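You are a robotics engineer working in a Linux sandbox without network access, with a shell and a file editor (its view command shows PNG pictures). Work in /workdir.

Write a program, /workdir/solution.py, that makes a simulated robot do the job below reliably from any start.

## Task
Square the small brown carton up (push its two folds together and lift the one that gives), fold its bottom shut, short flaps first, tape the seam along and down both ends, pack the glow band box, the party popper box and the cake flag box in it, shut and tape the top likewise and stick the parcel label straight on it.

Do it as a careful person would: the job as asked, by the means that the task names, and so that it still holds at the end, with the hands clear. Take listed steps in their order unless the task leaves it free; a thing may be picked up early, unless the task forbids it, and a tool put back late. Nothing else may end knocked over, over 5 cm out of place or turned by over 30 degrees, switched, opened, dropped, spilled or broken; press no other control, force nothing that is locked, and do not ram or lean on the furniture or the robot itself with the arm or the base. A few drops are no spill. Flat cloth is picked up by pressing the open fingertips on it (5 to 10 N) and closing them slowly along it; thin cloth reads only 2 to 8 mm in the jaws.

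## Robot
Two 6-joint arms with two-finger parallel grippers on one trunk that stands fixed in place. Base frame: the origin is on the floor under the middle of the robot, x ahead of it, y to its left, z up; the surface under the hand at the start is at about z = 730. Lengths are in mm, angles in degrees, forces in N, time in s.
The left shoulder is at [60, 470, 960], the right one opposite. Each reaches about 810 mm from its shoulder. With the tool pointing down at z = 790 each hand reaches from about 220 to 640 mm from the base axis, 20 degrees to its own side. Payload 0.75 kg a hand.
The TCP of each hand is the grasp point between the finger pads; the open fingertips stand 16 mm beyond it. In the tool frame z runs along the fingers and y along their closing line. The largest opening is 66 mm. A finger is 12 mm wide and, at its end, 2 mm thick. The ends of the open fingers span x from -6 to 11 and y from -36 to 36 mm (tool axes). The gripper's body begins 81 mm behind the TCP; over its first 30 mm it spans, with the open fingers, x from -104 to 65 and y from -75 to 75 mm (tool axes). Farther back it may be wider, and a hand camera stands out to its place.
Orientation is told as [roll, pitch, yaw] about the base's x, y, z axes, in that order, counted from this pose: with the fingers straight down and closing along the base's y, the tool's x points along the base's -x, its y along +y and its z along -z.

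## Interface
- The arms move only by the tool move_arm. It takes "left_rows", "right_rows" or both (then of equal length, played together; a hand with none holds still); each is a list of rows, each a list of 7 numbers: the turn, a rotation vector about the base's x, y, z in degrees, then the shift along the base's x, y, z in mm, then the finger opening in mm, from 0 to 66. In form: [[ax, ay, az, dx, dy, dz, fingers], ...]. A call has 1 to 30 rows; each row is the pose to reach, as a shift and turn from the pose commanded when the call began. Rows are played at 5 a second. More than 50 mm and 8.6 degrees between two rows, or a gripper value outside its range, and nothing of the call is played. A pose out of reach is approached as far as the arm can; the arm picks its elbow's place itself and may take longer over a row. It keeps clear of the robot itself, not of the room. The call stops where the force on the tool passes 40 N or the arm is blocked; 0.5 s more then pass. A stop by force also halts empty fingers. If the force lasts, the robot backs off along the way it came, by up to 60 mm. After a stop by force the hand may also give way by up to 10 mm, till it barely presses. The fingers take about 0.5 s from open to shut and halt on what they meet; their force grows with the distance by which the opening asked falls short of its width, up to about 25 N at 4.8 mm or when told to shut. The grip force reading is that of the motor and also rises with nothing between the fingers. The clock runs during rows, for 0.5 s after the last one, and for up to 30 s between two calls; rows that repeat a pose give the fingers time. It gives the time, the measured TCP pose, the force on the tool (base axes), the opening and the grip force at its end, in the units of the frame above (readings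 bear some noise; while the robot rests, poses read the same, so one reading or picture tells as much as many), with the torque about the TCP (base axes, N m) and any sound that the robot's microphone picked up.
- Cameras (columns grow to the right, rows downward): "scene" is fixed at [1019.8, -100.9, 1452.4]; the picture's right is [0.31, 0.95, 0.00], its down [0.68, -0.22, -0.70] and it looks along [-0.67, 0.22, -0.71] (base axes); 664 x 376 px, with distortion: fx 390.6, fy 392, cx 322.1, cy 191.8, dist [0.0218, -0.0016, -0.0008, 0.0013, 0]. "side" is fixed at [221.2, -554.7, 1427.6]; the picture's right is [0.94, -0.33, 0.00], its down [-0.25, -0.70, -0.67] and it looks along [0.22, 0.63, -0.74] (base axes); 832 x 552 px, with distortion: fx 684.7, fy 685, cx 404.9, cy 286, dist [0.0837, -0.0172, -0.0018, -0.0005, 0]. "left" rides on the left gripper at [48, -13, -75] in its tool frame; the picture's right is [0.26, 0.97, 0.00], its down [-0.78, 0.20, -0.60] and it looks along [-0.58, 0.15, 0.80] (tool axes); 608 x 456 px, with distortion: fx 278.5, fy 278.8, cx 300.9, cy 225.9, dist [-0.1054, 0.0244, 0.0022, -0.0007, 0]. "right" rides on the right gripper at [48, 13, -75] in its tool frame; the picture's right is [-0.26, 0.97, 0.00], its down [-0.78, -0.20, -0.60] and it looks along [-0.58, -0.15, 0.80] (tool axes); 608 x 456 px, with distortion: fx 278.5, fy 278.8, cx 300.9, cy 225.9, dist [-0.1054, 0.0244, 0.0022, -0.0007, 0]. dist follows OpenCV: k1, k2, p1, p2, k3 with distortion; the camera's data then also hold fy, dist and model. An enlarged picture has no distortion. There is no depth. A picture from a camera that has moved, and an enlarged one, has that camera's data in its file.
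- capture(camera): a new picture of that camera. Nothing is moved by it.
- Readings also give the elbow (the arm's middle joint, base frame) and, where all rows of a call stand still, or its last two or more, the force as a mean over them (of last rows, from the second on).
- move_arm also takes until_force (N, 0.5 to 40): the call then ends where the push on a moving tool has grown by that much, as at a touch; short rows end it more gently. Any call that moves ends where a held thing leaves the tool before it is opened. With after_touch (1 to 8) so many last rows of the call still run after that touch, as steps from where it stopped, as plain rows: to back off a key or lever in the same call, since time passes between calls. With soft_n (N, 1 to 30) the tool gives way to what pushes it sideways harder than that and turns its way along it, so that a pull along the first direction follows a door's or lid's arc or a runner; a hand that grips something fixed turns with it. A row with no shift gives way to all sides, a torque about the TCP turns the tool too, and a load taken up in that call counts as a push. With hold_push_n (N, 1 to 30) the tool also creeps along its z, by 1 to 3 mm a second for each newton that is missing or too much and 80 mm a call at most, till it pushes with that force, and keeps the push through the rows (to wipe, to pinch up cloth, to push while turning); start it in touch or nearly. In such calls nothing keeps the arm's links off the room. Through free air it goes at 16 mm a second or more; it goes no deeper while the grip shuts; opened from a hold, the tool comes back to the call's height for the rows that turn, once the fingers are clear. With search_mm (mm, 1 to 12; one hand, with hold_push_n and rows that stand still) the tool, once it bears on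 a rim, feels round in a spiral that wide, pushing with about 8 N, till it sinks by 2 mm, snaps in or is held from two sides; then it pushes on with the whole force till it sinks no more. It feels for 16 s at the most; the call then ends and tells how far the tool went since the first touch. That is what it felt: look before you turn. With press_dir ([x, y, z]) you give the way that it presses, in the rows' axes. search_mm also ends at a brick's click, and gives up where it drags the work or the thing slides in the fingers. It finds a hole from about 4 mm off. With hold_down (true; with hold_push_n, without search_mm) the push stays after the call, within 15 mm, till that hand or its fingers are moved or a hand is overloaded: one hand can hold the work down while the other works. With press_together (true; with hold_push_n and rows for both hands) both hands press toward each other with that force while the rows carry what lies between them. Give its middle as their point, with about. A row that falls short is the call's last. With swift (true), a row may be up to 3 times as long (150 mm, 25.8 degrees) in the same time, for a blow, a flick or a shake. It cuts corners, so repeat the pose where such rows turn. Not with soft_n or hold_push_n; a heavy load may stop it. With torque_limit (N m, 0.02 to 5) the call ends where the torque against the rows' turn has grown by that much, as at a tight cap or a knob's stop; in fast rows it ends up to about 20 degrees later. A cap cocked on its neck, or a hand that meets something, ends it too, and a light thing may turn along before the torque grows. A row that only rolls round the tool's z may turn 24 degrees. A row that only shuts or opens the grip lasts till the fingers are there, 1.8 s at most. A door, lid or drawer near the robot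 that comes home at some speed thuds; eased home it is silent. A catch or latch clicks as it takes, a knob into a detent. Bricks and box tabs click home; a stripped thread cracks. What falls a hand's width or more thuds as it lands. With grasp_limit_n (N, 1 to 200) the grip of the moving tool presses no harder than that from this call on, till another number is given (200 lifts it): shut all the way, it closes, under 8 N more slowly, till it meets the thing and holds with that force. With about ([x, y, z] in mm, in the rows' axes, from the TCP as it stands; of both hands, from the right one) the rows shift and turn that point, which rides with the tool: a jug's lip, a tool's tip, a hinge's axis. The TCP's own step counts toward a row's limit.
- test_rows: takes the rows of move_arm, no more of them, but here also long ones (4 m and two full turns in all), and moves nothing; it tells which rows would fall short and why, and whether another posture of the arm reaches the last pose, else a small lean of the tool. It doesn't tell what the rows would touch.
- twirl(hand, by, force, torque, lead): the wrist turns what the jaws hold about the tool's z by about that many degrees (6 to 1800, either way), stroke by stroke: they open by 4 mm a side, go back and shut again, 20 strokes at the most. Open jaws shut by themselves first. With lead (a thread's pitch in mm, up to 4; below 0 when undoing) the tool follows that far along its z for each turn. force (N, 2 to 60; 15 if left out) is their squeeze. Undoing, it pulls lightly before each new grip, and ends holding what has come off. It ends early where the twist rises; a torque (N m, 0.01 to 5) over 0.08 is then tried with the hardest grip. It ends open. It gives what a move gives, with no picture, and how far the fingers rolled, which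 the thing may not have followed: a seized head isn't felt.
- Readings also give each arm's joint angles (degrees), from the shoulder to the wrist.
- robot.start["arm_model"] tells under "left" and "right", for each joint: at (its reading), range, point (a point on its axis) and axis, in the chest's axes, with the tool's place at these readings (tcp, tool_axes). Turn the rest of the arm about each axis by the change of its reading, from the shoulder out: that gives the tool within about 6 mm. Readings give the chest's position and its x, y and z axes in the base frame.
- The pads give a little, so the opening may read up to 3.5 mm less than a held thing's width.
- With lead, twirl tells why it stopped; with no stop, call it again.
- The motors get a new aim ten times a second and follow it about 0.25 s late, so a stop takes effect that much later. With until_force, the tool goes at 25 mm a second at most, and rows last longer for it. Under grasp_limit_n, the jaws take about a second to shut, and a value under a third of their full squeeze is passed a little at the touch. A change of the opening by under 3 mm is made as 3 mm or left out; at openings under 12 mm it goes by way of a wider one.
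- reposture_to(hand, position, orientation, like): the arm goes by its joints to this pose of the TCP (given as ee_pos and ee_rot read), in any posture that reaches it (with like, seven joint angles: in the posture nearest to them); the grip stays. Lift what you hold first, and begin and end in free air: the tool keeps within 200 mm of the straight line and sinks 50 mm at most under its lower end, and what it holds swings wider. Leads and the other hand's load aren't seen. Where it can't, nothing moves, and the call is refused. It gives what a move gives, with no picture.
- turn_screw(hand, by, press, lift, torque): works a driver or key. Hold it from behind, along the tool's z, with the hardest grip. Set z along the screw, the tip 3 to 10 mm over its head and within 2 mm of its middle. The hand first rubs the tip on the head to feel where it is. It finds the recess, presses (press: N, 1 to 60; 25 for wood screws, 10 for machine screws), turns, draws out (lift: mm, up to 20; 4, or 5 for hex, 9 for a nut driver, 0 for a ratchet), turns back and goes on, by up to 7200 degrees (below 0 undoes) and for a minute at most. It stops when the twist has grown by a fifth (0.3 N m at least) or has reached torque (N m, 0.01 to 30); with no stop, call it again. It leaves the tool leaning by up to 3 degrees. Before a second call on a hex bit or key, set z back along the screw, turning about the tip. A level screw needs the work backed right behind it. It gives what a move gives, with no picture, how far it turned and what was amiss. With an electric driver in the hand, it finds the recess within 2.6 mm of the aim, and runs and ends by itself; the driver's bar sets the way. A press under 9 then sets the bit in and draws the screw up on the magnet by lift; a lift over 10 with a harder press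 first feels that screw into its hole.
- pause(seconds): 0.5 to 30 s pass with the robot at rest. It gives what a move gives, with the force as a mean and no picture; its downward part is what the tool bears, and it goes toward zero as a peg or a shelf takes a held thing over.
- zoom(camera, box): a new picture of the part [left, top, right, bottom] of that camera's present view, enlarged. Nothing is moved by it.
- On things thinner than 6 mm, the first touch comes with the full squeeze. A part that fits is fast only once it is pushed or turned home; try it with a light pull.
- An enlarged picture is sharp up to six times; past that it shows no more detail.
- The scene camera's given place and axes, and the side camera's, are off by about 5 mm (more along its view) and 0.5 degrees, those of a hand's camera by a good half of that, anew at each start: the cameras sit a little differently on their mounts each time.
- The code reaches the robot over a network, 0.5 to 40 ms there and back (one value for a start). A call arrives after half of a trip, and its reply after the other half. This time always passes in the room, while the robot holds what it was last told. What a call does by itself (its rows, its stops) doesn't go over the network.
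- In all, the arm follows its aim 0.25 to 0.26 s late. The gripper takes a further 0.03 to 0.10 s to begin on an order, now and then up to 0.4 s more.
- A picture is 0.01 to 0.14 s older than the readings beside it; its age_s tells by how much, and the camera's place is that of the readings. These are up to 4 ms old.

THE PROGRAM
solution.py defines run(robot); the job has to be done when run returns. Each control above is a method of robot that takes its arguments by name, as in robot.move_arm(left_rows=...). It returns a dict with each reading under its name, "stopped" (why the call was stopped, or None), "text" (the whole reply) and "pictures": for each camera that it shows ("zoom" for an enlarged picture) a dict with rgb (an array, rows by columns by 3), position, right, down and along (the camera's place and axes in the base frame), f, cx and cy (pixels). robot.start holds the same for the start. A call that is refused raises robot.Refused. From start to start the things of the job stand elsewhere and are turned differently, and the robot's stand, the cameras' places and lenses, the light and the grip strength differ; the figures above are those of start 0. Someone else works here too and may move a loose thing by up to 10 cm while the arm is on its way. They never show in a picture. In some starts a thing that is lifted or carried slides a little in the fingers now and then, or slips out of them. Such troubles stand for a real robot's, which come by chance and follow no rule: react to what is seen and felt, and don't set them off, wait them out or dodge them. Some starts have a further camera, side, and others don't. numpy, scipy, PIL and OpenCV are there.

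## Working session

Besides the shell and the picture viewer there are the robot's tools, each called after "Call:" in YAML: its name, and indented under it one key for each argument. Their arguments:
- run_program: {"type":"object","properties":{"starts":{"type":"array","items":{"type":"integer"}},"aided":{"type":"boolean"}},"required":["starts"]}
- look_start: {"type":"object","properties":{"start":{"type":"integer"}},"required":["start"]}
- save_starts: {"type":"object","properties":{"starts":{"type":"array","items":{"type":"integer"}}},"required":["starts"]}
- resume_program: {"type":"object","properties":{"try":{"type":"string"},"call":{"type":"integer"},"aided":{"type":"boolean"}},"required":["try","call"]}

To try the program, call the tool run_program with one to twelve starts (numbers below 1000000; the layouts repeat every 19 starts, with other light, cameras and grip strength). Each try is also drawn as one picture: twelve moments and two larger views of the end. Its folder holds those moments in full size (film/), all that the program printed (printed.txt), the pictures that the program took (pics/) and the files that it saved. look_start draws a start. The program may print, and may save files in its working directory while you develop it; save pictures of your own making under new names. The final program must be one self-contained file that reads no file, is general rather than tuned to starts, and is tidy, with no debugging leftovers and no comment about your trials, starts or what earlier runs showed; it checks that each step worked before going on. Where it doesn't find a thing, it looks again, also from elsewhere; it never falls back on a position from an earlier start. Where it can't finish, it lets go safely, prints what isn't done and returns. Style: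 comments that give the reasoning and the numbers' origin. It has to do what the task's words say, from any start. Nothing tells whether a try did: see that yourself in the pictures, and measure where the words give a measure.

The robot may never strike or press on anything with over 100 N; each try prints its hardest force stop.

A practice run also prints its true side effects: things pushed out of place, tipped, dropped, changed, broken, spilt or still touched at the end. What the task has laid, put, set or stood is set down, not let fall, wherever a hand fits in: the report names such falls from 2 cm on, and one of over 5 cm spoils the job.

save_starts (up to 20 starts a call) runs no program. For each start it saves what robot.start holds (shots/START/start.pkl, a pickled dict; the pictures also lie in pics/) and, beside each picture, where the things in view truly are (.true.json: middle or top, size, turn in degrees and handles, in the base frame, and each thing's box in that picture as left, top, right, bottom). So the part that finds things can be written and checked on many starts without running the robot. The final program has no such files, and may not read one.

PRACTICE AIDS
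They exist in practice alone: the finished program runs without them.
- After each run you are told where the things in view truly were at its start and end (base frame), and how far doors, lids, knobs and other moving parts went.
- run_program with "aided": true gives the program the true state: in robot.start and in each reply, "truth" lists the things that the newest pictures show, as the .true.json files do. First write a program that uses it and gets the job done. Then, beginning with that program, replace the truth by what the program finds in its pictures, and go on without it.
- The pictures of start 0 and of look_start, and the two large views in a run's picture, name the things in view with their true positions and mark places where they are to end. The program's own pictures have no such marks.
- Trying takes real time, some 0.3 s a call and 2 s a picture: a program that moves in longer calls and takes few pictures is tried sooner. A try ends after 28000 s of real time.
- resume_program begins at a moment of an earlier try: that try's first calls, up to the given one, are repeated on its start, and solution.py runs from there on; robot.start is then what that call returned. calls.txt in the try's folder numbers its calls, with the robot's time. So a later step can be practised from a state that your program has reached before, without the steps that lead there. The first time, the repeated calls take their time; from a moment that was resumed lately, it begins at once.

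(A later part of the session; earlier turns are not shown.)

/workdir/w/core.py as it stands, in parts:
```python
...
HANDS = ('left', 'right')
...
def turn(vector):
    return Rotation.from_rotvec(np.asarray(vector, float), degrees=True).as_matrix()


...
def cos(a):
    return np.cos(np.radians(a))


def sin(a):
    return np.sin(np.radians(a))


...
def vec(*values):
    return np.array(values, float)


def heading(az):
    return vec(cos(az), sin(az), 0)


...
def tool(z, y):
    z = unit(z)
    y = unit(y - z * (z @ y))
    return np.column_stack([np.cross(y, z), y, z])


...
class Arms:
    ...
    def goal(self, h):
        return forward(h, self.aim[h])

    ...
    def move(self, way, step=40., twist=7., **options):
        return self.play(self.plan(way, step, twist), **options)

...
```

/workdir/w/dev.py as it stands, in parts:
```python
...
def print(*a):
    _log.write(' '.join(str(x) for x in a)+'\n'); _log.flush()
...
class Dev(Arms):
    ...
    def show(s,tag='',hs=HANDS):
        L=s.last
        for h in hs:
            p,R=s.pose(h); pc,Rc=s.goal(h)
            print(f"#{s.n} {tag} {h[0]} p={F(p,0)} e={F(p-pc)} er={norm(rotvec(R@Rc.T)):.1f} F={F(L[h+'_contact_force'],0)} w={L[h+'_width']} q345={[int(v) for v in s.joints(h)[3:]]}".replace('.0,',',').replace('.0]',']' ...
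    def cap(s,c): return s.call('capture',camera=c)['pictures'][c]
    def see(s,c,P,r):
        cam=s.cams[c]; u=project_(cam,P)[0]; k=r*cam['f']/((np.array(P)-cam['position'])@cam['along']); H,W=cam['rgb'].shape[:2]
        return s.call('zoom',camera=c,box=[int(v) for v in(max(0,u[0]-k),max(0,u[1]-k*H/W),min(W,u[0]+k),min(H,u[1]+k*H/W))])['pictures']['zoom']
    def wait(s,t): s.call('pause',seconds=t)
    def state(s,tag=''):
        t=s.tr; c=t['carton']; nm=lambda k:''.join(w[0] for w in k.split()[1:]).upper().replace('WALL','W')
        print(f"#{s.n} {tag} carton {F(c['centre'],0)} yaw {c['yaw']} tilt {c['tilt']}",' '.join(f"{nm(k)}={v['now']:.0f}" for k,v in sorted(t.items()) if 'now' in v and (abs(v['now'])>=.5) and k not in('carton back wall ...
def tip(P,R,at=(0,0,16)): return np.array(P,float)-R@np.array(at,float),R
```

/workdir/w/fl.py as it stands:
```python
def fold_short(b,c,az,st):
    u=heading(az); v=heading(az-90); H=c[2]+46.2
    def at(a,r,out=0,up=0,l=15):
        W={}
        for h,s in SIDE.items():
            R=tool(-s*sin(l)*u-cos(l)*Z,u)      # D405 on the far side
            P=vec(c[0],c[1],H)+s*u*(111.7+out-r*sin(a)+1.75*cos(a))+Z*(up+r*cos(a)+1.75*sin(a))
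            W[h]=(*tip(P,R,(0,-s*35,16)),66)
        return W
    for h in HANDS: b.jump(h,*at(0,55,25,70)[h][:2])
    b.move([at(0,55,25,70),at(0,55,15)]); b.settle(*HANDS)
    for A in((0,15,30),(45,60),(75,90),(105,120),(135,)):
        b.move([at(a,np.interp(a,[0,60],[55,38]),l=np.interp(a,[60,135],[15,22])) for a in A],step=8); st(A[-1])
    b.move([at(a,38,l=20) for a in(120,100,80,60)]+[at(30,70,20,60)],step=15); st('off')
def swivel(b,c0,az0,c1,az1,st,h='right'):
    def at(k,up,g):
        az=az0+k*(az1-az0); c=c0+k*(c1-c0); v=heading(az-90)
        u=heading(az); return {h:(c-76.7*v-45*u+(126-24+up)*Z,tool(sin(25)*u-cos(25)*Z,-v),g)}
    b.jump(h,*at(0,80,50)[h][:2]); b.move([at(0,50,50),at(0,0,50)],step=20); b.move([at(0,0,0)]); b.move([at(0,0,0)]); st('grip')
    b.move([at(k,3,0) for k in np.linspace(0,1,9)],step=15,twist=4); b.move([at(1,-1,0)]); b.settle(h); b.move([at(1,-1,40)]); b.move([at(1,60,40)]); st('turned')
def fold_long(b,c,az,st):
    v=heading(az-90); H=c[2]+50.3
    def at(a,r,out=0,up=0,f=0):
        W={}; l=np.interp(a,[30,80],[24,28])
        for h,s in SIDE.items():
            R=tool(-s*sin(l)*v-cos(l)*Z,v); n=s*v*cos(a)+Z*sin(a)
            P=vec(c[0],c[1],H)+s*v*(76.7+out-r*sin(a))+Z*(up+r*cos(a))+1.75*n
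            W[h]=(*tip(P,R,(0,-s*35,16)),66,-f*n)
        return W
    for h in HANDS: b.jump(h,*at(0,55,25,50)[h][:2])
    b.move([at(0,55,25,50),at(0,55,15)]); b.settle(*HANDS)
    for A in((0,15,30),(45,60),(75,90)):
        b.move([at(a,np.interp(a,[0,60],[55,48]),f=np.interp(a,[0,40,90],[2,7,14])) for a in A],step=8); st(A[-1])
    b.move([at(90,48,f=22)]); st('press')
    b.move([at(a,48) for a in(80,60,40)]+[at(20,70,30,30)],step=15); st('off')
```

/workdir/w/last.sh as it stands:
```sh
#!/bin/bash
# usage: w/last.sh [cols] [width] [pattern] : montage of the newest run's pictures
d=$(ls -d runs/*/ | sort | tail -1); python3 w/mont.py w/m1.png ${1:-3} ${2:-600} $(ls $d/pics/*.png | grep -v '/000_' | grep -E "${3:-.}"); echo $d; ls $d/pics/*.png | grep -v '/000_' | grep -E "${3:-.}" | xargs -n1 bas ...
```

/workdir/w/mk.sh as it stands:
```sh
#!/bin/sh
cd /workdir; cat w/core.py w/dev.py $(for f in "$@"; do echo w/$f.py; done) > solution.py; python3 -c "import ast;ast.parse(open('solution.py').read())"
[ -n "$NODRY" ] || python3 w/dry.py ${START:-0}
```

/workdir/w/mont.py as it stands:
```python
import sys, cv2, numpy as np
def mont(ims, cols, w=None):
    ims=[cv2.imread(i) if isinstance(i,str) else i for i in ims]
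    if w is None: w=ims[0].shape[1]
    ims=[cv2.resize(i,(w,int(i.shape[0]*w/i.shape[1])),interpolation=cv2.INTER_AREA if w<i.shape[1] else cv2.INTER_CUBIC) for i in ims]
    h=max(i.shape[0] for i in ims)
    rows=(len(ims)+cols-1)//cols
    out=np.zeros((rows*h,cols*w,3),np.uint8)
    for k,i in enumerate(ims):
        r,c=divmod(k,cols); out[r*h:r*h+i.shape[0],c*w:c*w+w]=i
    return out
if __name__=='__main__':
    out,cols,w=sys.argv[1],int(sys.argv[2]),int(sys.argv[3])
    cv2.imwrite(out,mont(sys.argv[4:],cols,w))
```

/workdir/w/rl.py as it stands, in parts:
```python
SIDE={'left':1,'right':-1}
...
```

```bash
cd /workdir; cat $(ls -d runs/*/ | sort | tail -1)log.txt; w/last.sh 3 500 'zoom|side'
```

```text
#89 grip carton [315.0, 26.0, 856.0] yaw -88.0 tilt 89 FTF=2 LBF=64 LW=88 RBF=63 RW=88
#89 grip l p=[393,163,1033] e=[0.8,1.8,3.3] er=0.8 F=[2,-1,-3] w=66.0 q345=[11,77,38]
#89 grip r p=[320,-20,957] e=[-1.2,0.9,-1.3] er=0.5 F=[0,-0,6] w=2.5 q345=[18,55,-46]
#97 turned carton [337.0, -66.0, 856.0] yaw -27.0 tilt 90 LBF=64 LW=87 RBF=63 RW=87
#97 turned l p=[394,163,1036] e=[1.3,1.6,5.9] er=0.9 F=[3,-3,-1] w=66.0 q345=[11,77,38]
#97 turned r p=[377,-90,1018] e=[-1.7,-1.4,0.3] er=0.6 F=[-12,-11,-5] w=40.5 q345=[24,104,-106]
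[371.82107133   2.34020041 856.        ] 153.0
#104 STOPPED stopped in row 6 (right hand): the force on the tool passed its limit at 40 N (the readings are from after the stop); the commanded pose is now the measured one
#105 30 carton [347.0, -56.0, 856.0] yaw -30.0 tilt 90 BBF=5 BTF=6 FBF=6 FTF=-2 LBF=64 LW=90 RBF=63 RW=90
#105 30 l p=[436,110,964] e=[0,0,0] er=0.0 F=[4,-1,3] w=65.5 q345=[22,77,5]
#105 30 r p=[332,-87,961] e=[0,0,0] er=0.0 F=[0,1,5] w=64.5 q345=[4,46,78]
#106 STOPPED stopped in row 7 (right hand): the force on the tool passed its limit at 40 N (the readings are from after the stop); the commanded pose is now the measured one
#107 60 carton [350.0, -52.0, 856.0] yaw -31.0 tilt 90 BBF=5 BTF=8 FBF=6 FTF=-3 LBF=64 LW=90 RBF=63 RW=90
#107 60 l p=[441,115,963] e=[0,0,0] er=0.0 F=[4,-1,5] w=65.8 q345=[22,75,5]
#107 60 r p=[336,-83,960] e=[0,0,0] er=0.0 F=[0,-1,4] w=64.5 q345=[4,45,78]
#108 STOPPED stopped in row 8 (left hand): the force on the tool passed its limit at 41 N (the readings are from after the stop); the commanded pose is now the measured one
#109 90 carton [354.0, -45.0, 856.0] yaw -32.0 tilt 91 BBF=4 BTF=13 FBF=6 FTF=-3 LBF=64 LW=90 RBF=64 RW=90
#109 90 l p=[447,120,962] e=[0,0,0] er=0.0 F=[-5,6,2] w=65.2 q345=[23,73,4]
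#109 90 r p=[340,-77,958] e=[0,0,0] er=0.0 F=[-4,-5,0] w=65.8 q345=[5,41,77]
#110 STOPPED stopped in row 5 (left hand): the force on the tool passed its limit at 53 N (the readings are from after the stop); the commanded pose is now the measured one
#111 press carton [357.0, -43.0, 856.0] yaw -33.0 tilt 91 BBF=5 BTF=13 FBF=6 FTF=-3 LBF=64 LW=90 RBF=64 RW=90
#111 press l p=[451,123,961] e=[0,0,0] er=0.0 F=[2,1,4] w=66.0 q345=[24,71,2]
#111 press r p=[342,-74,957] e=[0,0,0] er=0.0 F=[-3,-4,1] w=66.0 q345=[6,38,76]
#112 STOPPED stopped in row 6 (right hand): the force on the tool passed its limit at 40 N (the readings are from after the stop); the commanded pose is now the measured one
#113 off carton [361.0, -37.0, 856.0] yaw -37.0 tilt 91 BBF=6 BTF=16 FBF=6 FTF=-2 LBF=64 LW=90 RBF=64 RW=90
#113 off l p=[464,125,960] e=[0,0,0] er=0.0 F=[14,-5,6] w=65.8 q345=[25,69,3]
#113 off r p=[347,-67,956] e=[0,0,0] er=0.0 F=[2,1,4] w=65.5 q345=[6,36,77]
runs/033_start0/
108_zoom.png 114_zoom.png 123_zoom.png 133_zoom.png 135_zoom.png 137_zoom.png 140_zoom.png 142_zoom.png 143_side.png 
```

View /workdir/w/m1.png

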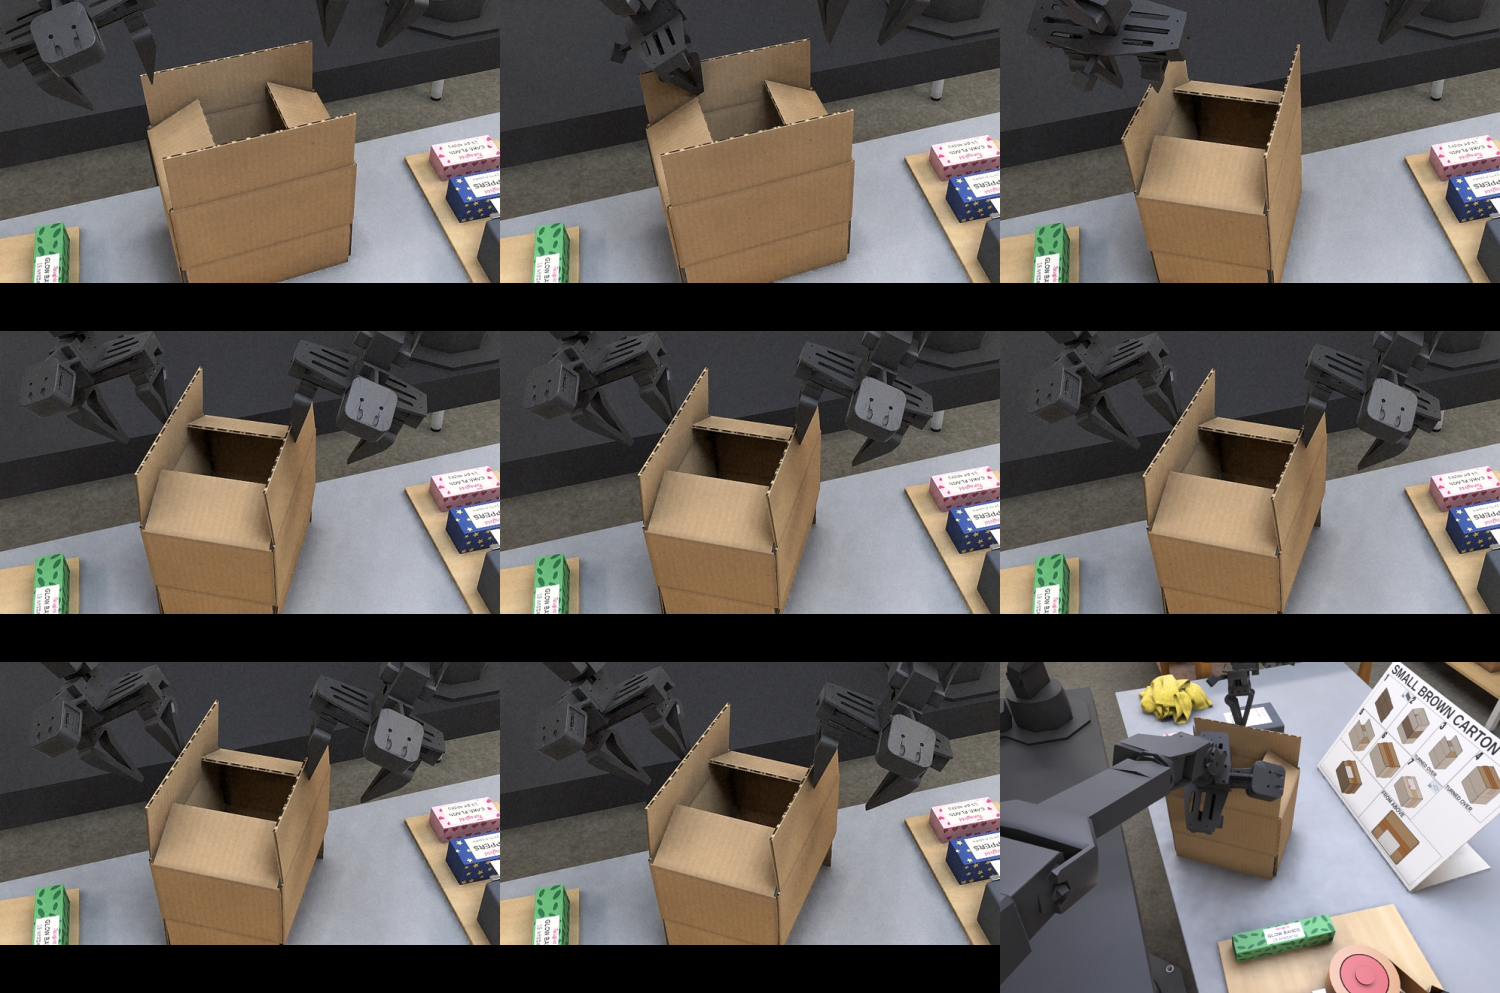

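```bash
cd /workdir
cat > w/e19.py <<'E'
def run(robot):
    b=Dev(robot,resume=('032_start0',84)); c=vec(396,27,856); az=92; u=heading(az); v=heading(az-90); H=c[2]+46.2
    def st(t): b.cap('scene'); b.state(t)
    def at(a,r,out=0,up=0,l=15,f=0,g=66,w=0):
        W={}
        for h,s in SIDE.items():
            R=turn(-w*u)@tool(-s*sin(l)*u-cos(l)*Z,u); n=s*u*cos(a)+Z*sin(a)
            P=vec(c[0],c[1],H)+s*u*(111.7+out-r*sin(a))+Z*(up+r*cos(a))+1.75*n-15*v
            W[h]=(*tip(P,R,(0,-s*(g/2+(2 if a<140 else 0)),16)),g,-f*n)
        return W
    down=lambda:b.move([at(60,38),at(90,38,f=5),at(110,38,l=18,f=6),at(125,38,l=22,f=7)],step=12)
    up=lambda:b.move([at(110,38,l=18,f=3),at(90,38),at(70,38),at(50,45,0,10)],step=12)
    b.move([at(50,45,0,10)])
    for k in range(3): down(); st('down'); up(); st('up')
    down(); st('down'); b.wait(30); b.wait(30); st('held'); up(); st('up'); b.wait(20); st('later')
    down()
    for a in(135,145,155,165,175):
        b.move([at(a,34,l=np.interp(a,[125,175],[20,8]),f=9,w=8)],step=5); st(a); b.show(a)
    b.see('scene',vec(400,20,920),300)
    b.move([at(a,34,l=15,f=3,w=8) for a in(150,130)],step=12); up(); st('up')
E
w/mk.sh rl fl e19
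```

```text
dry ok 37
```

Call:
resume_program:
  try: "032_start0"
  call: 84
  aided: true

```text
start 0: the program ran to its end; ended at 227 s after 37 calls; force stops 0; side effects: none; picture: runs/034_start0/film.png
truly, at the start (base frame, mm): small brown carton middle [415.0, 80.0, 732.0], turned -111.0 degrees; glow band box middle [407.0, -246.0, 757.0], turned -5.0 degrees; small brown carton inside top [373.0, 96.0, 808.0], turned -111.0 degrees; party popper box middle [438.0, 362.0, 760.0], turned -93.0 degrees; cake flag box middle [353.0, 366.0, 755.0], turned -93.0 degrees; parcel label middle [553.0, 355.0, 814.0], turned -93.0 degrees; small brown carton back wall middle [361.0, -60.0, 741.0], turned to 178.0 degrees (shut 90.0, open 0.0); small brown carton right wall middle [348.0, -93.0, 734.0], turned to 2.0 degrees (shut 90.0, open 0.0); small brown carton back bottom flap middle [278.0, -28.0, 741.0], turned to 0.0 degrees (shut 90.0, open 0.0); small brown carton back top flap middle [444.0, -92.0, 741.0], turned to 0.0 degrees (shut 90.0, open 0.0); small brown carton right bottom flap middle [269.0, -62.0, 734.0], turned to -0.0 degrees (shut 90.0, open 0.0); small brown carton right top flap middle [427.0, -124.0, 734.0], turned to -0.0 degrees (shut 90.0, open 0.0); order board middle [478.0, 360.0, 734.0], turned -93.0 degrees; label feeder middle [579.0, 354.0, 776.0], turned -93.0 degrees; yellow birthday t-shirt middle [400.0, 619.0, 758.0], its own corners (two of the hem, then the upper outer ends) [[337.0, 637.0, 732.0], [366.0, 550.0, 732.0], [396.0, 523.0, 731.0], [356.0, 701.0, 731.0]], the middle of its top edge [500.0, 598.0, 732.0], 20% lying open; small brown carton front bottom flap middle [332.0, 112.0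, 732.0], turned to 0.0 degrees (shut 90.0, open 0.0)
truly, at the end (base frame, mm): small brown carton middle [319.0, 27.0, 856.0], turned -88.0 degrees; glow band box middle [407.0, -246.0, 757.0], turned -5.0 degrees; small brown carton inside top [396.0, 30.0, 901.0], turned -88.0 degrees; party popper box middle [438.0, 362.0, 760.0], turned -93.0 degrees; cake flag box middle [353.0, 366.0, 755.0], turned -93.0 degrees; parcel label middle [553.0, 355.0, 814.0], turned -93.0 degrees; small brown carton right bottom flap middle [399.0, -46.0, 899.0], turned to 97.1 degrees (shut 90.0, open 0.0); small brown carton left bottom flap middle [393.0, 102.0, 898.0], turned to 97.9 degrees (shut 90.0, open 0.0); small brown carton right wall middle [400.0, -84.0, 856.0], turned to 88.5 degrees (shut 90.0, open 0.0); small brown carton left wall middle [392.0, 140.0, 856.0], turned to 88.5 degrees (shut 90.0, open 0.0); small brown carton front bottom flap middle [319.0, 27.0, 945.0], turned to 0.1 degrees (shut 90.0, open 0.0); small brown carton back bottom flap middle [473.0, 29.0, 945.0], turned to 0.0 degrees (shut 90.0, open 0.0); small brown carton back wall middle [473.0, 29.0, 856.0], turned to 91.5 degrees (shut 90.0, open 0.0); small brown carton right top flap middle [400.0, -84.0, 772.0], turned to -0.0 degrees (shut 90.0, open 0.0); small brown carton left top flap middle [392.0, 140.0, 772.0], turned to -0.0 degrees (shut 90.0, open 0.0); small brown carton front top flap middle [319.0, 27.0, 768.0], turned to 0.5 degrees (shut 90.0, open 0.0)
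truly, parts that move: small brown carton back wall turns from 90 (shut) to 0 (open) degrees: 178 at the start, 91.2 to 178 on the way, 91.5 at the end; small brown carton right wall turns from 90 (shut) to 0 (open) degrees: 2 at the start, 2 to 88.7 on the way, 88.5 at the end; small brown carton back bottom flap turns from 90 (shut) to 0 (open) degrees: 0 at the start, 0 to 0 on the way, 0 at the end; small brown carton back top flap turns from 90 (shut) to 0 (open) degrees: 0 at the start, -0.2 to 0 on the way, -0.2 at the end; small brown carton right bottom flap turns from 90 (shut) to 0 (open) degrees: -0 at the start, -0 to 172 on the way, 97.1 at the end; small brown carton right top flap turns from 90 (shut) to 0 (open) degrees: -0 at the start, -0 to -0 on the way, -0 at the end; small brown carton front bottom flap turns from 90 (shut) to 0 (open) degrees: 0 at the start, 0 to 0.2 on the way, 0.1 at the end; small brown carton left bottom flap turns from 90 (shut) to 0 (open) degrees: 63.8 at the start, 63.8 to 172 on the way, 97.9 at the end
```

```bash
cd /workdir; cat $(ls -d runs/*/ | sort | tail -1)log.txt
```

```text
#87 down carton [320.0, 27.0, 856.0] yaw -88.0 tilt 90 FTF=2 LBF=130 LW=88 RBF=127 RW=88
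#89 up carton [320.0, 27.0, 856.0] yaw -88.0 tilt 90 FTF=1 LBF=68 LW=88 RBF=67 RW=88
#91 down carton [321.0, 27.0, 856.0] yaw -88.0 tilt 90 FTF=1 LBF=131 LW=87 RBF=127 RW=87
#93 up carton [321.0, 27.0, 856.0] yaw -88.0 tilt 90 FTF=1 LBF=71 LW=88 RBF=69 RW=88
#95 down carton [320.0, 27.0, 856.0] yaw -88.0 tilt 90 FTF=1 LBF=132 LW=88 RBF=128 RW=88
#97 up carton [321.0, 27.0, 856.0] yaw -88.0 tilt 90 FTF=1 LBF=73 LW=88 RBF=71 RW=88
#99 down carton [320.0, 27.0, 856.0] yaw -88.0 tilt 90 FTF=1 LBF=132 LW=88 RBF=129 RW=88
#102 held carton [320.0, 27.0, 856.0] yaw -88.0 tilt 90 FTF=1 LBF=129 LW=88 RBF=126 RW=88
#104 up carton [320.0, 27.0, 856.0] yaw -88.0 tilt 90 FTF=1 LBF=80 LW=88 RBF=78 RW=88
#106 later carton [320.0, 27.0, 856.0] yaw -88.0 tilt 90 FTF=1 LBF=80 LW=88 RBF=78 RW=88
#109 135 carton [320.0, 27.0, 856.0] yaw -88.0 tilt 90 FTF=1 LBF=151 LW=88 RBF=146 RW=88
#109 135 l p=[375,155,881] e=[-1,3.8,-3.3] er=1.2 F=[8,-10,1] w=66.0 q345=[11,40,35]
#109 135 r p=[385,-102,882] e=[0.6,-4.3,-1.7] er=1.1 F=[8,11,-0] w=66.0 q345=[10,44,36]
#111 145 carton [320.0, 27.0, 856.0] yaw -88.0 tilt 90 FTF=1 LBF=155 LW=88 RBF=152 RW=88
#111 145 l p=[375,157,881] e=[-0.7,3.8,-1.2] er=0.5 F=[-7,3,2] w=66.0 q345=[7,41,38]
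#111 145 r p=[385,-105,882] e=[0.7,-5.1,-0.3] er=0.9 F=[-7,-4,2] w=66.0 q345=[7,46,39]
#113 155 carton [321.0, 27.0, 856.0] yaw -88.0 tilt 90 LBF=164 LW=88 RBF=162 RW=88
#113 155 l p=[376,161,880] e=[0.3,3.5,-0.3] er=0.5 F=[-7,2,3] w=66.0 q345=[4,43,41]
#113 155 r p=[386,-111,881] e=[1.3,-5.8,0.2] er=1.0 F=[-7,-4,1] w=66.0 q345=[4,48,42]
#115 165 carton [321.0, 27.0, 856.0] yaw -88.0 tilt 90 LBF=171 LW=88 RBF=171 RW=88
#115 165 l p=[375,165,881] e=[0.6,1.9,1] er=0.4 F=[-5,0,1] w=66.0 q345=[2,45,43]
#115 165 r p=[386,-116,881] e=[1.3,-5.6,1] er=1.0 F=[-6,-4,2] w=66.0 q345=[1,50,43]
#117 175 carton [319.0, 27.0, 857.0] yaw -88.0 tilt 90 LBF=172 LW=89 RBF=172 RW=89
#117 175 l p=[373,166,882] e=[-1.2,-2,2] er=0.1 F=[-5,-4,0] w=66.0 q345=[0,47,45]
#117 175 r p=[383,-115,882] e=[-1.6,-0.1,2.2] er=0.8 F=[-7,3,-2] w=66.0 q345=[0,52,45]
#121 up carton [319.0, 27.0, 856.0] yaw -88.0 tilt 90 FTF=0 LBF=98 LW=88 RBF=97 RW=88
```

```bash
cd /workdir
cat > w/e18.py <<'E'
def run(robot):
    b=Dev(robot,resume=('034_start0',106))
    def st(t): b.cap('scene'); b.state(t); b.show(t)
    b.move([{h:(b.goal(h)[0]+70*Z+SIDE[h]*50*Y,) for h in HANDS}])
    swivel(b,vec(397,27,856),92,vec(375,0,856),152,st)
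    t=b.tr['carton']; az=t['yaw']+180+(0 if t['yaw']<0 else -360); c=vec(*t['centre'])+76.7*heading(az-90) if az>100 else vec(375,0,856); az=max(az,150)
    print(c,az); fold_long(b,c,az,st); b.cap('side')
E
python3 - <<'E'
s=open('/workdir/w/fl.py').read()
s=s.replace("for A in((0,15,30),(45,60),(75,90)):","for A in((0,10,20),(30,),(45,60),(75,90)):").replace("for a in A],step=8); st(A[-1])\n    b.move([at(90,48,f=22)])","for a in A],step=6); st(A[-1])\n        if b.last['stopped']: return\n    b.move([at(90,48,f=22)])")
open('/workdir/w/fl.py','w').write(s)
E
w/mk.sh rl fl e18
```

```text
dry ok 27
```

Call:
resume_program:
  try: "034_start0"
  call: 106
  aided: true

```text
start 0: the program ran to its end; ended at 243 s after 24 calls; force stops 1, the hardest at 40 N; side effects: ship carton back bottom is still touched; ship carton front bottom is still touched; picture: runs/035_start0/film.png
truly, at the start (base frame, mm): small brown carton middle [415.0, 80.0, 732.0], turned -111.0 degrees; glow band box middle [407.0, -246.0, 757.0], turned -5.0 degrees; small brown carton inside top [373.0, 96.0, 808.0], turned -111.0 degrees; party popper box middle [438.0, 362.0, 760.0], turned -93.0 degrees; cake flag box middle [353.0, 366.0, 755.0], turned -93.0 degrees; parcel label middle [553.0, 355.0, 814.0], turned -93.0 degrees; small brown carton back wall middle [361.0, -60.0, 741.0], turned to 178.0 degrees (shut 90.0, open 0.0); small brown carton right wall middle [348.0, -93.0, 734.0], turned to 2.0 degrees (shut 90.0, open 0.0); small brown carton back bottom flap middle [278.0, -28.0, 741.0], turned to 0.0 degrees (shut 90.0, open 0.0); small brown carton back top flap middle [444.0, -92.0, 741.0], turned to 0.0 degrees (shut 90.0, open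 0.0); small brown carton right bottom flap middle [269.0, -62.0, 734.0], turned to -0.0 degrees (shut 90.0, open 0.0); small brown carton right top flap middle [427.0, -124.0, 734.0], turned to -0.0 degrees (shut 90.0, open 0.0); order board middle [478.0, 360.0, 734.0], turned -93.0 degrees; label feeder middle [579.0, 354.0, 776.0], turned -93.0 degrees; yellow birthday t-shirt middle [400.0, 619.0, 758.0], its own corners (two of the hem, then the upper outer ends) [[337.0, 637.0, 732.0], [366.0, 550.0, 732.0], [396.0, 523.0, 731.0], [356.0, 701.0, 731.0]], the middle of its top edge [500.0, 598.0, 732.0], 20% lying open; small brown carton front bottom flap middle [332.0, 112.0, 732.0], turned to 0.0 degrees (shut 90.0, open 0.0)
truly, at the end (base frame, mm): small brown carton middle [342.0, -56.0, 856.0], turned -31.0 degrees; glow band box middle [407.0, -246.0, 757.0], turned -5.0 degrees; small brown carton inside top [382.0, 10.0, 901.0], turned -31.0 degrees; party popper box middle [438.0, 362.0, 760.0], turned -93.0 degrees; cake flag box middle [353.0, 366.0, 755.0], turned -93.0 degrees; parcel label middle [553.0, 355.0, 814.0], turned -93.0 degrees; small brown carton front bottom flap middle [347.0, -48.0, 944.0], turned to 15.0 degrees (shut 90.0, open 0.0); small brown carton back bottom flap middle [417.0, 68.0, 944.0], turned to 12.9 degrees (shut 90.0, open 0.0); small brown carton back wall middle [421.0, 75.0, 856.0], turned to 90.1 degrees (shut 90.0, open 0.0); small brown carton left bottom flap middle [318.0, 48.0, 910.0], turned to 79.6 degrees (shut 90.0, open 0.0); small brown carton right bottom flap middle [445.0, -29.0, 910.0], turned to 79.1 degrees (shut 90.0, open 0.0); small brown carton left wall middle [286.0, 67.0, 856.0],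 turned to 89.9 degrees (shut 90.0, open 0.0); small brown carton right wall middle [478.0, -48.0, 856.0], turned to 89.9 degrees (shut 90.0, open 0.0); small brown carton front top flap middle [341.0, -59.0, 768.0], turned to -4.3 degrees (shut 90.0, open 0.0); small brown carton back top flap middle [419.0, 72.0, 768.0], turned to 5.7 degrees (shut 90.0, open 0.0); small brown carton left top flap middle [286.0, 67.0, 771.0], turned to -0.0 degrees (shut 90.0, open 0.0)
truly, parts that move: small brown carton back wall turns from 90 (shut) to 0 (open) degrees: 178 at the start, 90.1 to 178 on the way, 90.1 at the end; small brown carton right wall turns from 90 (shut) to 0 (open) degrees: 2 at the start, 2 to 89.9 on the way, 89.9 at the end; small brown carton back bottom flap turns from 90 (shut) to 0 (open) degrees: 0 at the start, 0 to 14.8 on the way, 12.9 at the end; small brown carton back top flap turns from 90 (shut) to 0 (open) degrees: 0 at the start, -0.2 to 6.2 on the way, 5.7 at the end; small brown carton right bottom flap turns from 90 (shut) to 0 (open) degrees: -0 at the start, -0 to 128.7 on the way, 79.1 at the end; small brown carton right top flap turns from 90 (shut) to 0 (open) degrees: -0 at the start, -0 to -0 on the way, -0 at the end; small brown carton front bottom flap turns from 90 (shut) to 0 (open) degrees: 0 at the start, -0.9 to 15.4 on the way, 15 at the end; small brown carton left bottom flap turns from 90 (shut) to 0 (open) degrees: 63.8 at the start, 63.8 to 132.2 on the way, 79.6 at the end
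```

```bash
cd /workdir; cat $(ls -d runs/*/ | sort | tail -1)log.txt
```

```text
#112 grip carton [316.0, 27.0, 856.0] yaw -88.0 tilt 90 BTF=1 FTF=1 LBF=79 LW=87 RBF=78 RW=87
#112 grip l p=[378,193,1022] e=[0.9,0.6,3.4] er=0.4 F=[1,-2,-4] w=66.0 q345=[11,73,35]
#112 grip r p=[321,-19,956] e=[-1.1,1.4,-2.2] er=0.3 F=[0,-0,8] w=2.5 q345=[18,55,-46]
#120 turned carton [334.0, -64.0, 856.0] yaw -27.0 tilt 90 BTF=1 LBF=79 LW=87 RBF=78 RW=87
#120 turned l p=[378,193,1025] e=[1.2,0.5,6.2] er=0.7 F=[2,-2,-2] w=66.0 q345=[12,73,35]
#120 turned r p=[377,-89,1019] e=[-1.5,0.2,0.9] er=0.6 F=[-13,-10,-6] w=40.5 q345=[24,104,-106]
[368.82107133   4.34020041 856.        ] 153.0
#125 20 carton [338.0, -62.0, 856.0] yaw -30.0 tilt 90 BBF=14 BTF=2 FBF=15 FTF=-1 LBF=80 LW=90 RBF=78 RW=90
#125 20 l p=[419,98,962] e=[5.6,5.7,4.9] er=0.7 F=[-6,20,5] w=64.2 q345=[23,76,5]
#125 20 r p=[326,-86,960] e=[2.4,-2.7,3.2] er=0.6 F=[-12,-21,4] w=64.0 q345=[4,45,78]
#127 30 carton [341.0, -58.0, 856.0] yaw -30.0 tilt 90 BBF=15 BTF=5 FBF=15 FTF=-4 LBF=80 LW=90 RBF=79 RW=90
#127 30 l p=[422,101,961] e=[12,15.6,9.2] er=1.3 F=[4,21,19] w=63.0 q345=[23,76,5]
#127 30 r p=[330,-81,960] e=[2.5,-4.6,7.6] er=0.7 F=[-17,-30,10] w=62.5 q345=[4,45,78]
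#128 STOPPED stopped in row 3 (right hand): the force on the tool passed its limit at 40 N (the readings are from after the stop); the commanded pose is now the measured one
#129 60 carton [342.0, -56.0, 856.0] yaw -31.0 tilt 90 BBF=13 BTF=6 FBF=15 FTF=-4 LBF=80 LW=90 RBF=79 RW=90
#129 60 l p=[427,104,961] e=[0,0,0] er=0.0 F=[2,2,5] w=66.0 q345=[23,75,5]
#129 60 r p=[331,-80,959] e=[0,0,0] er=0.0 F=[-3,-5,2] w=64.0 q345=[4,45,78]
```

```bash
cd /workdir
sed -i "s/resume=('034_start0',106)/resume=('034_start0',121)/" w/e18.py; w/mk.sh rl fl e18
```

```text
dry ok 27
```

Call:
resume_program:
  try: "034_start0"
  call: 121
  aided: true

```text
start 0: the program ran to its end; ended at 265 s after 33 calls; force stops 0; side effects: none; picture: runs/036_start0/film.png
truly, at the start (base frame, mm): small brown carton middle [415.0, 80.0, 732.0], turned -111.0 degrees; glow band box middle [407.0, -246.0, 757.0], turned -5.0 degrees; small brown carton inside top [373.0, 96.0, 808.0], turned -111.0 degrees; party popper box middle [438.0, 362.0, 760.0], turned -93.0 degrees; cake flag box middle [353.0, 366.0, 755.0], turned -93.0 degrees; parcel label middle [553.0, 355.0, 814.0], turned -93.0 degrees; small brown carton back wall middle [361.0, -60.0, 741.0], turned to 178.0 degrees (shut 90.0, open 0.0); small brown carton right wall middle [348.0, -93.0, 734.0], turned to 2.0 degrees (shut 90.0, open 0.0); small brown carton back bottom flap middle [278.0, -28.0, 741.0], turned to 0.0 degrees (shut 90.0, open 0.0); small brown carton back top flap middle [444.0, -92.0, 741.0], turned to 0.0 degrees (shut 90.0, open 0.0); small brown carton right bottom flap middle [269.0, -62.0, 734.0], turned to -0.0 degrees (shut 90.0, open 0.0); small brown carton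 right top flap middle [427.0, -124.0, 734.0], turned to -0.0 degrees (shut 90.0, open 0.0); order board middle [478.0, 360.0, 734.0], turned -93.0 degrees; label feeder middle [579.0, 354.0, 776.0], turned -93.0 degrees; yellow birthday t-shirt middle [400.0, 619.0, 758.0], its own corners (two of the hem, then the upper outer ends) [[337.0, 637.0, 732.0], [366.0, 550.0, 732.0], [396.0, 523.0, 731.0], [356.0, 701.0, 731.0]], the middle of its top edge [500.0, 598.0, 732.0], 20% lying open; small brown carton front bottom flap middle [332.0, 112.0, 732.0], turned to 0.0 degrees (shut 90.0, open 0.0)
truly, at the end (base frame, mm): small brown carton middle [342.0, -68.0, 856.0], turned -27.0 degrees; glow band box middle [407.0, -246.0, 757.0], turned -5.0 degrees; small brown carton inside top [377.0, 0.0, 901.0], turned -27.0 degrees; party popper box middle [438.0, 362.0, 760.0], turned -93.0 degrees; cake flag box middle [353.0, 366.0, 755.0], turned -93.0 degrees; parcel label middle [553.0, 355.0, 814.0], turned -93.0 degrees; small brown carton back bottom flap middle [404.0, 40.0, 932.0], turned to 48.6 degrees (shut 90.0, open 0.0); small brown carton front bottom flap middle [355.0, -42.0, 932.0], turned to 49.0 degrees (shut 90.0, open 0.0); small brown carton back wall middle [417.0, 66.0, 856.0], turned to 92.5 degrees (shut 90.0, open 0.0); small brown carton left bottom flap middle [313.0, 32.0, 898.0], turned to 97.9 degrees (shut 90.0, open 0.0); small brown carton right bottom flap middle [446.0, -33.0, 899.0], turned to 97.0 degrees (shut 90.0, open 0.0); small brown carton left wall middle [280.0, 50.0, 856.0], turned to 87.5 degrees (shut 90.0, open 0.0); small brown carton right wall middle [479.0, -52.0, 856.0], turned to 87.5 degrees (shut 90.0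, open 0.0); small brown carton back top flap middle [417.0, 65.0, 768.0], turned to 0.8 degrees (shut 90.0, open 0.0); small brown carton front top flap middle [342.0, -68.0, 768.0], turned to -0.1 degrees (shut 90.0, open 0.0); small brown carton left top flap middle [280.0, 50.0, 772.0], turned to -0.0 degrees (shut 90.0, open 0.0)
truly, parts that move: small brown carton back wall turns from 90 (shut) to 0 (open) degrees: 178 at the start, 91.2 to 178 on the way, 92.5 at the end; small brown carton right wall turns from 90 (shut) to 0 (open) degrees: 2 at the start, 2 to 88.7 on the way, 87.5 at the end; small brown carton back bottom flap turns from 90 (shut) to 0 (open) degrees: 0 at the start, 0 to 90.8 on the way, 48.6 at the end; small brown carton back top flap turns from 90 (shut) to 0 (open) degrees: 0 at the start, 0 to 1.2 on the way, 0.8 at the end; small brown carton right bottom flap turns from 90 (shut) to 0 (open) degrees: -0 at the start, -0 to 172 on the way, 97 at the end; small brown carton right top flap turns from 90 (shut) to 0 (open) degrees: -0 at the start, -0 to -0 on the way, -0 at the end; small brown carton front bottom flap turns from 90 (shut) to 0 (open) degrees: 0 at the start, -0.8 to 90.7 on the way, 49 at the end; small brown carton left bottom flap turns from 90 (shut) to 0 (open) degrees: 79.5 at the start, 79.5 to 172 on the way, 97.9 at the end
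```

```bash
cd /workdir; cat $(ls -d runs/*/ | sort | tail -1)log.txt; w/last.sh 3 500 'scene|side'
```

```text
#127 grip carton [315.0, 27.0, 856.0] yaw -88.0 tilt 90 BTF=1 FTF=0 LBF=98 LW=88 RBF=97 RW=88
#127 grip l p=[379,193,1024] e=[2,0.1,4.9] er=0.6 F=[2,-3,-3] w=66.0 q345=[11,73,35]
#127 grip r p=[320,-19,956] e=[-2,1.4,-1.8] er=0.4 F=[-0,-1,6] w=2.5 q345=[18,55,-45]
#135 turned carton [340.0, -69.0, 856.0] yaw -27.0 tilt 90 BTF=1 LBF=98 LW=87 RBF=97 RW=87
#135 turned l p=[379,193,1026] e=[2,0.1,6.8] er=0.7 F=[2,-2,-1] w=66.0 q345=[12,73,35]
#135 turned r p=[381,-91,1019] e=[2.7,-2.3,0.8] er=0.4 F=[-12,-11,-5] w=40.5 q345=[23,103,-107]
[ 3.74821071e+02 -6.59799595e-01  8.56000000e+02] 153.0
#143 20 carton [341.0, -68.0, 856.0] yaw -27.0 tilt 90 BBF=16 BTF=1 FBF=21 LBF=98 LW=87 RBF=97 RW=87
#143 20 l p=[424,89,961] e=[4.3,1.9,3.9] er=0.7 F=[-4,12,2] w=65.0 q345=[24,77,6]
#143 20 r p=[331,-88,960] e=[1.4,0.3,3] er=0.7 F=[-8,-14,2] w=65.0 q345=[4,45,77]
#145 30 carton [342.0, -68.0, 856.0] yaw -27.0 tilt 90 BBF=27 BTF=1 FBF=30 LBF=98 LW=87 RBF=97 RW=87
#145 30 l p=[420,81,957] e=[4,0.6,4.5] er=0.9 F=[5,4,9] w=65.5 q345=[24,76,7]
#145 30 r p=[335,-81,956] e=[1.6,0.4,4] er=0.7 F=[-7,-13,4] w=65.2 q345=[4,45,77]
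#147 60 carton [341.0, -69.0, 856.0] yaw -27.0 tilt 90 BBF=62 FBF=61 FTF=1 LBF=98 LW=88 RBF=97 RW=88
#147 60 l p=[407,61,932] e=[-1.6,-4.9,1.8] er=0.7 F=[4,-3,10] w=66.0 q345=[27,72,6]
#147 60 r p=[344,-65,935] e=[2.8,2.4,4.4] er=0.9 F=[5,3,12] w=66.0 q345=[6,38,76]
#149 90 carton [341.0, -69.0, 856.0] yaw -27.0 tilt 90 BBF=91 BTF=1 FBF=91 FTF=1 LBF=98 LW=89 RBF=97 RW=89
#149 90 l p=[404,59,906] e=[-1.3,-0.3,0.7] er=0.5 F=[1,-0,16] w=66.0 q345=[29,69,3]
#149 90 r p=[344,-61,909] e=[0,-0.2,2.8] er=0.3 F=[2,2,16] w=66.0 q345=[8,33,74]
#151 press carton [341.0, -69.0, 856.0] yaw -27.0 tilt 90 BBF=91 BTF=1 FBF=91 FTF=1 LBF=99 LW=89 RBF=100 RW=89
#151 press l p=[404,59,906] e=[-1.3,-0.4,0.4] er=0.5 F=[6,-7,24] w=66.0 q345=[29,68,2]
#151 press r p=[344,-61,908] e=[-0.1,-0.4,2.7] er=0.3 F=[6,7,21] w=66.0 q345=[8,33,74]
#153 off carton [342.0, -68.0, 856.0] yaw -27.0 tilt 90 BBF=49 BTF=1 FBF=49 LBF=98 LW=88 RBF=97 RW=88
#153 off l p=[433,110,1000] e=[2.4,0.8,-3.2] er=0.5 F=[1,-1,-5] w=66.0 q345=[23,85,7]
#153 off r p=[320,-111,1004] e=[1,-0.7,0.5] er=0.8 F=[1,1,-5] w=66.0 q345=[4,52,78]
runs/036_start0/
154_scene.png 160_scene.png 168_scene.png 176_scene.png 178_scene.png 180_scene.png 182_scene.png 184_scene.png 186_scene.png 187_side.png 
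```

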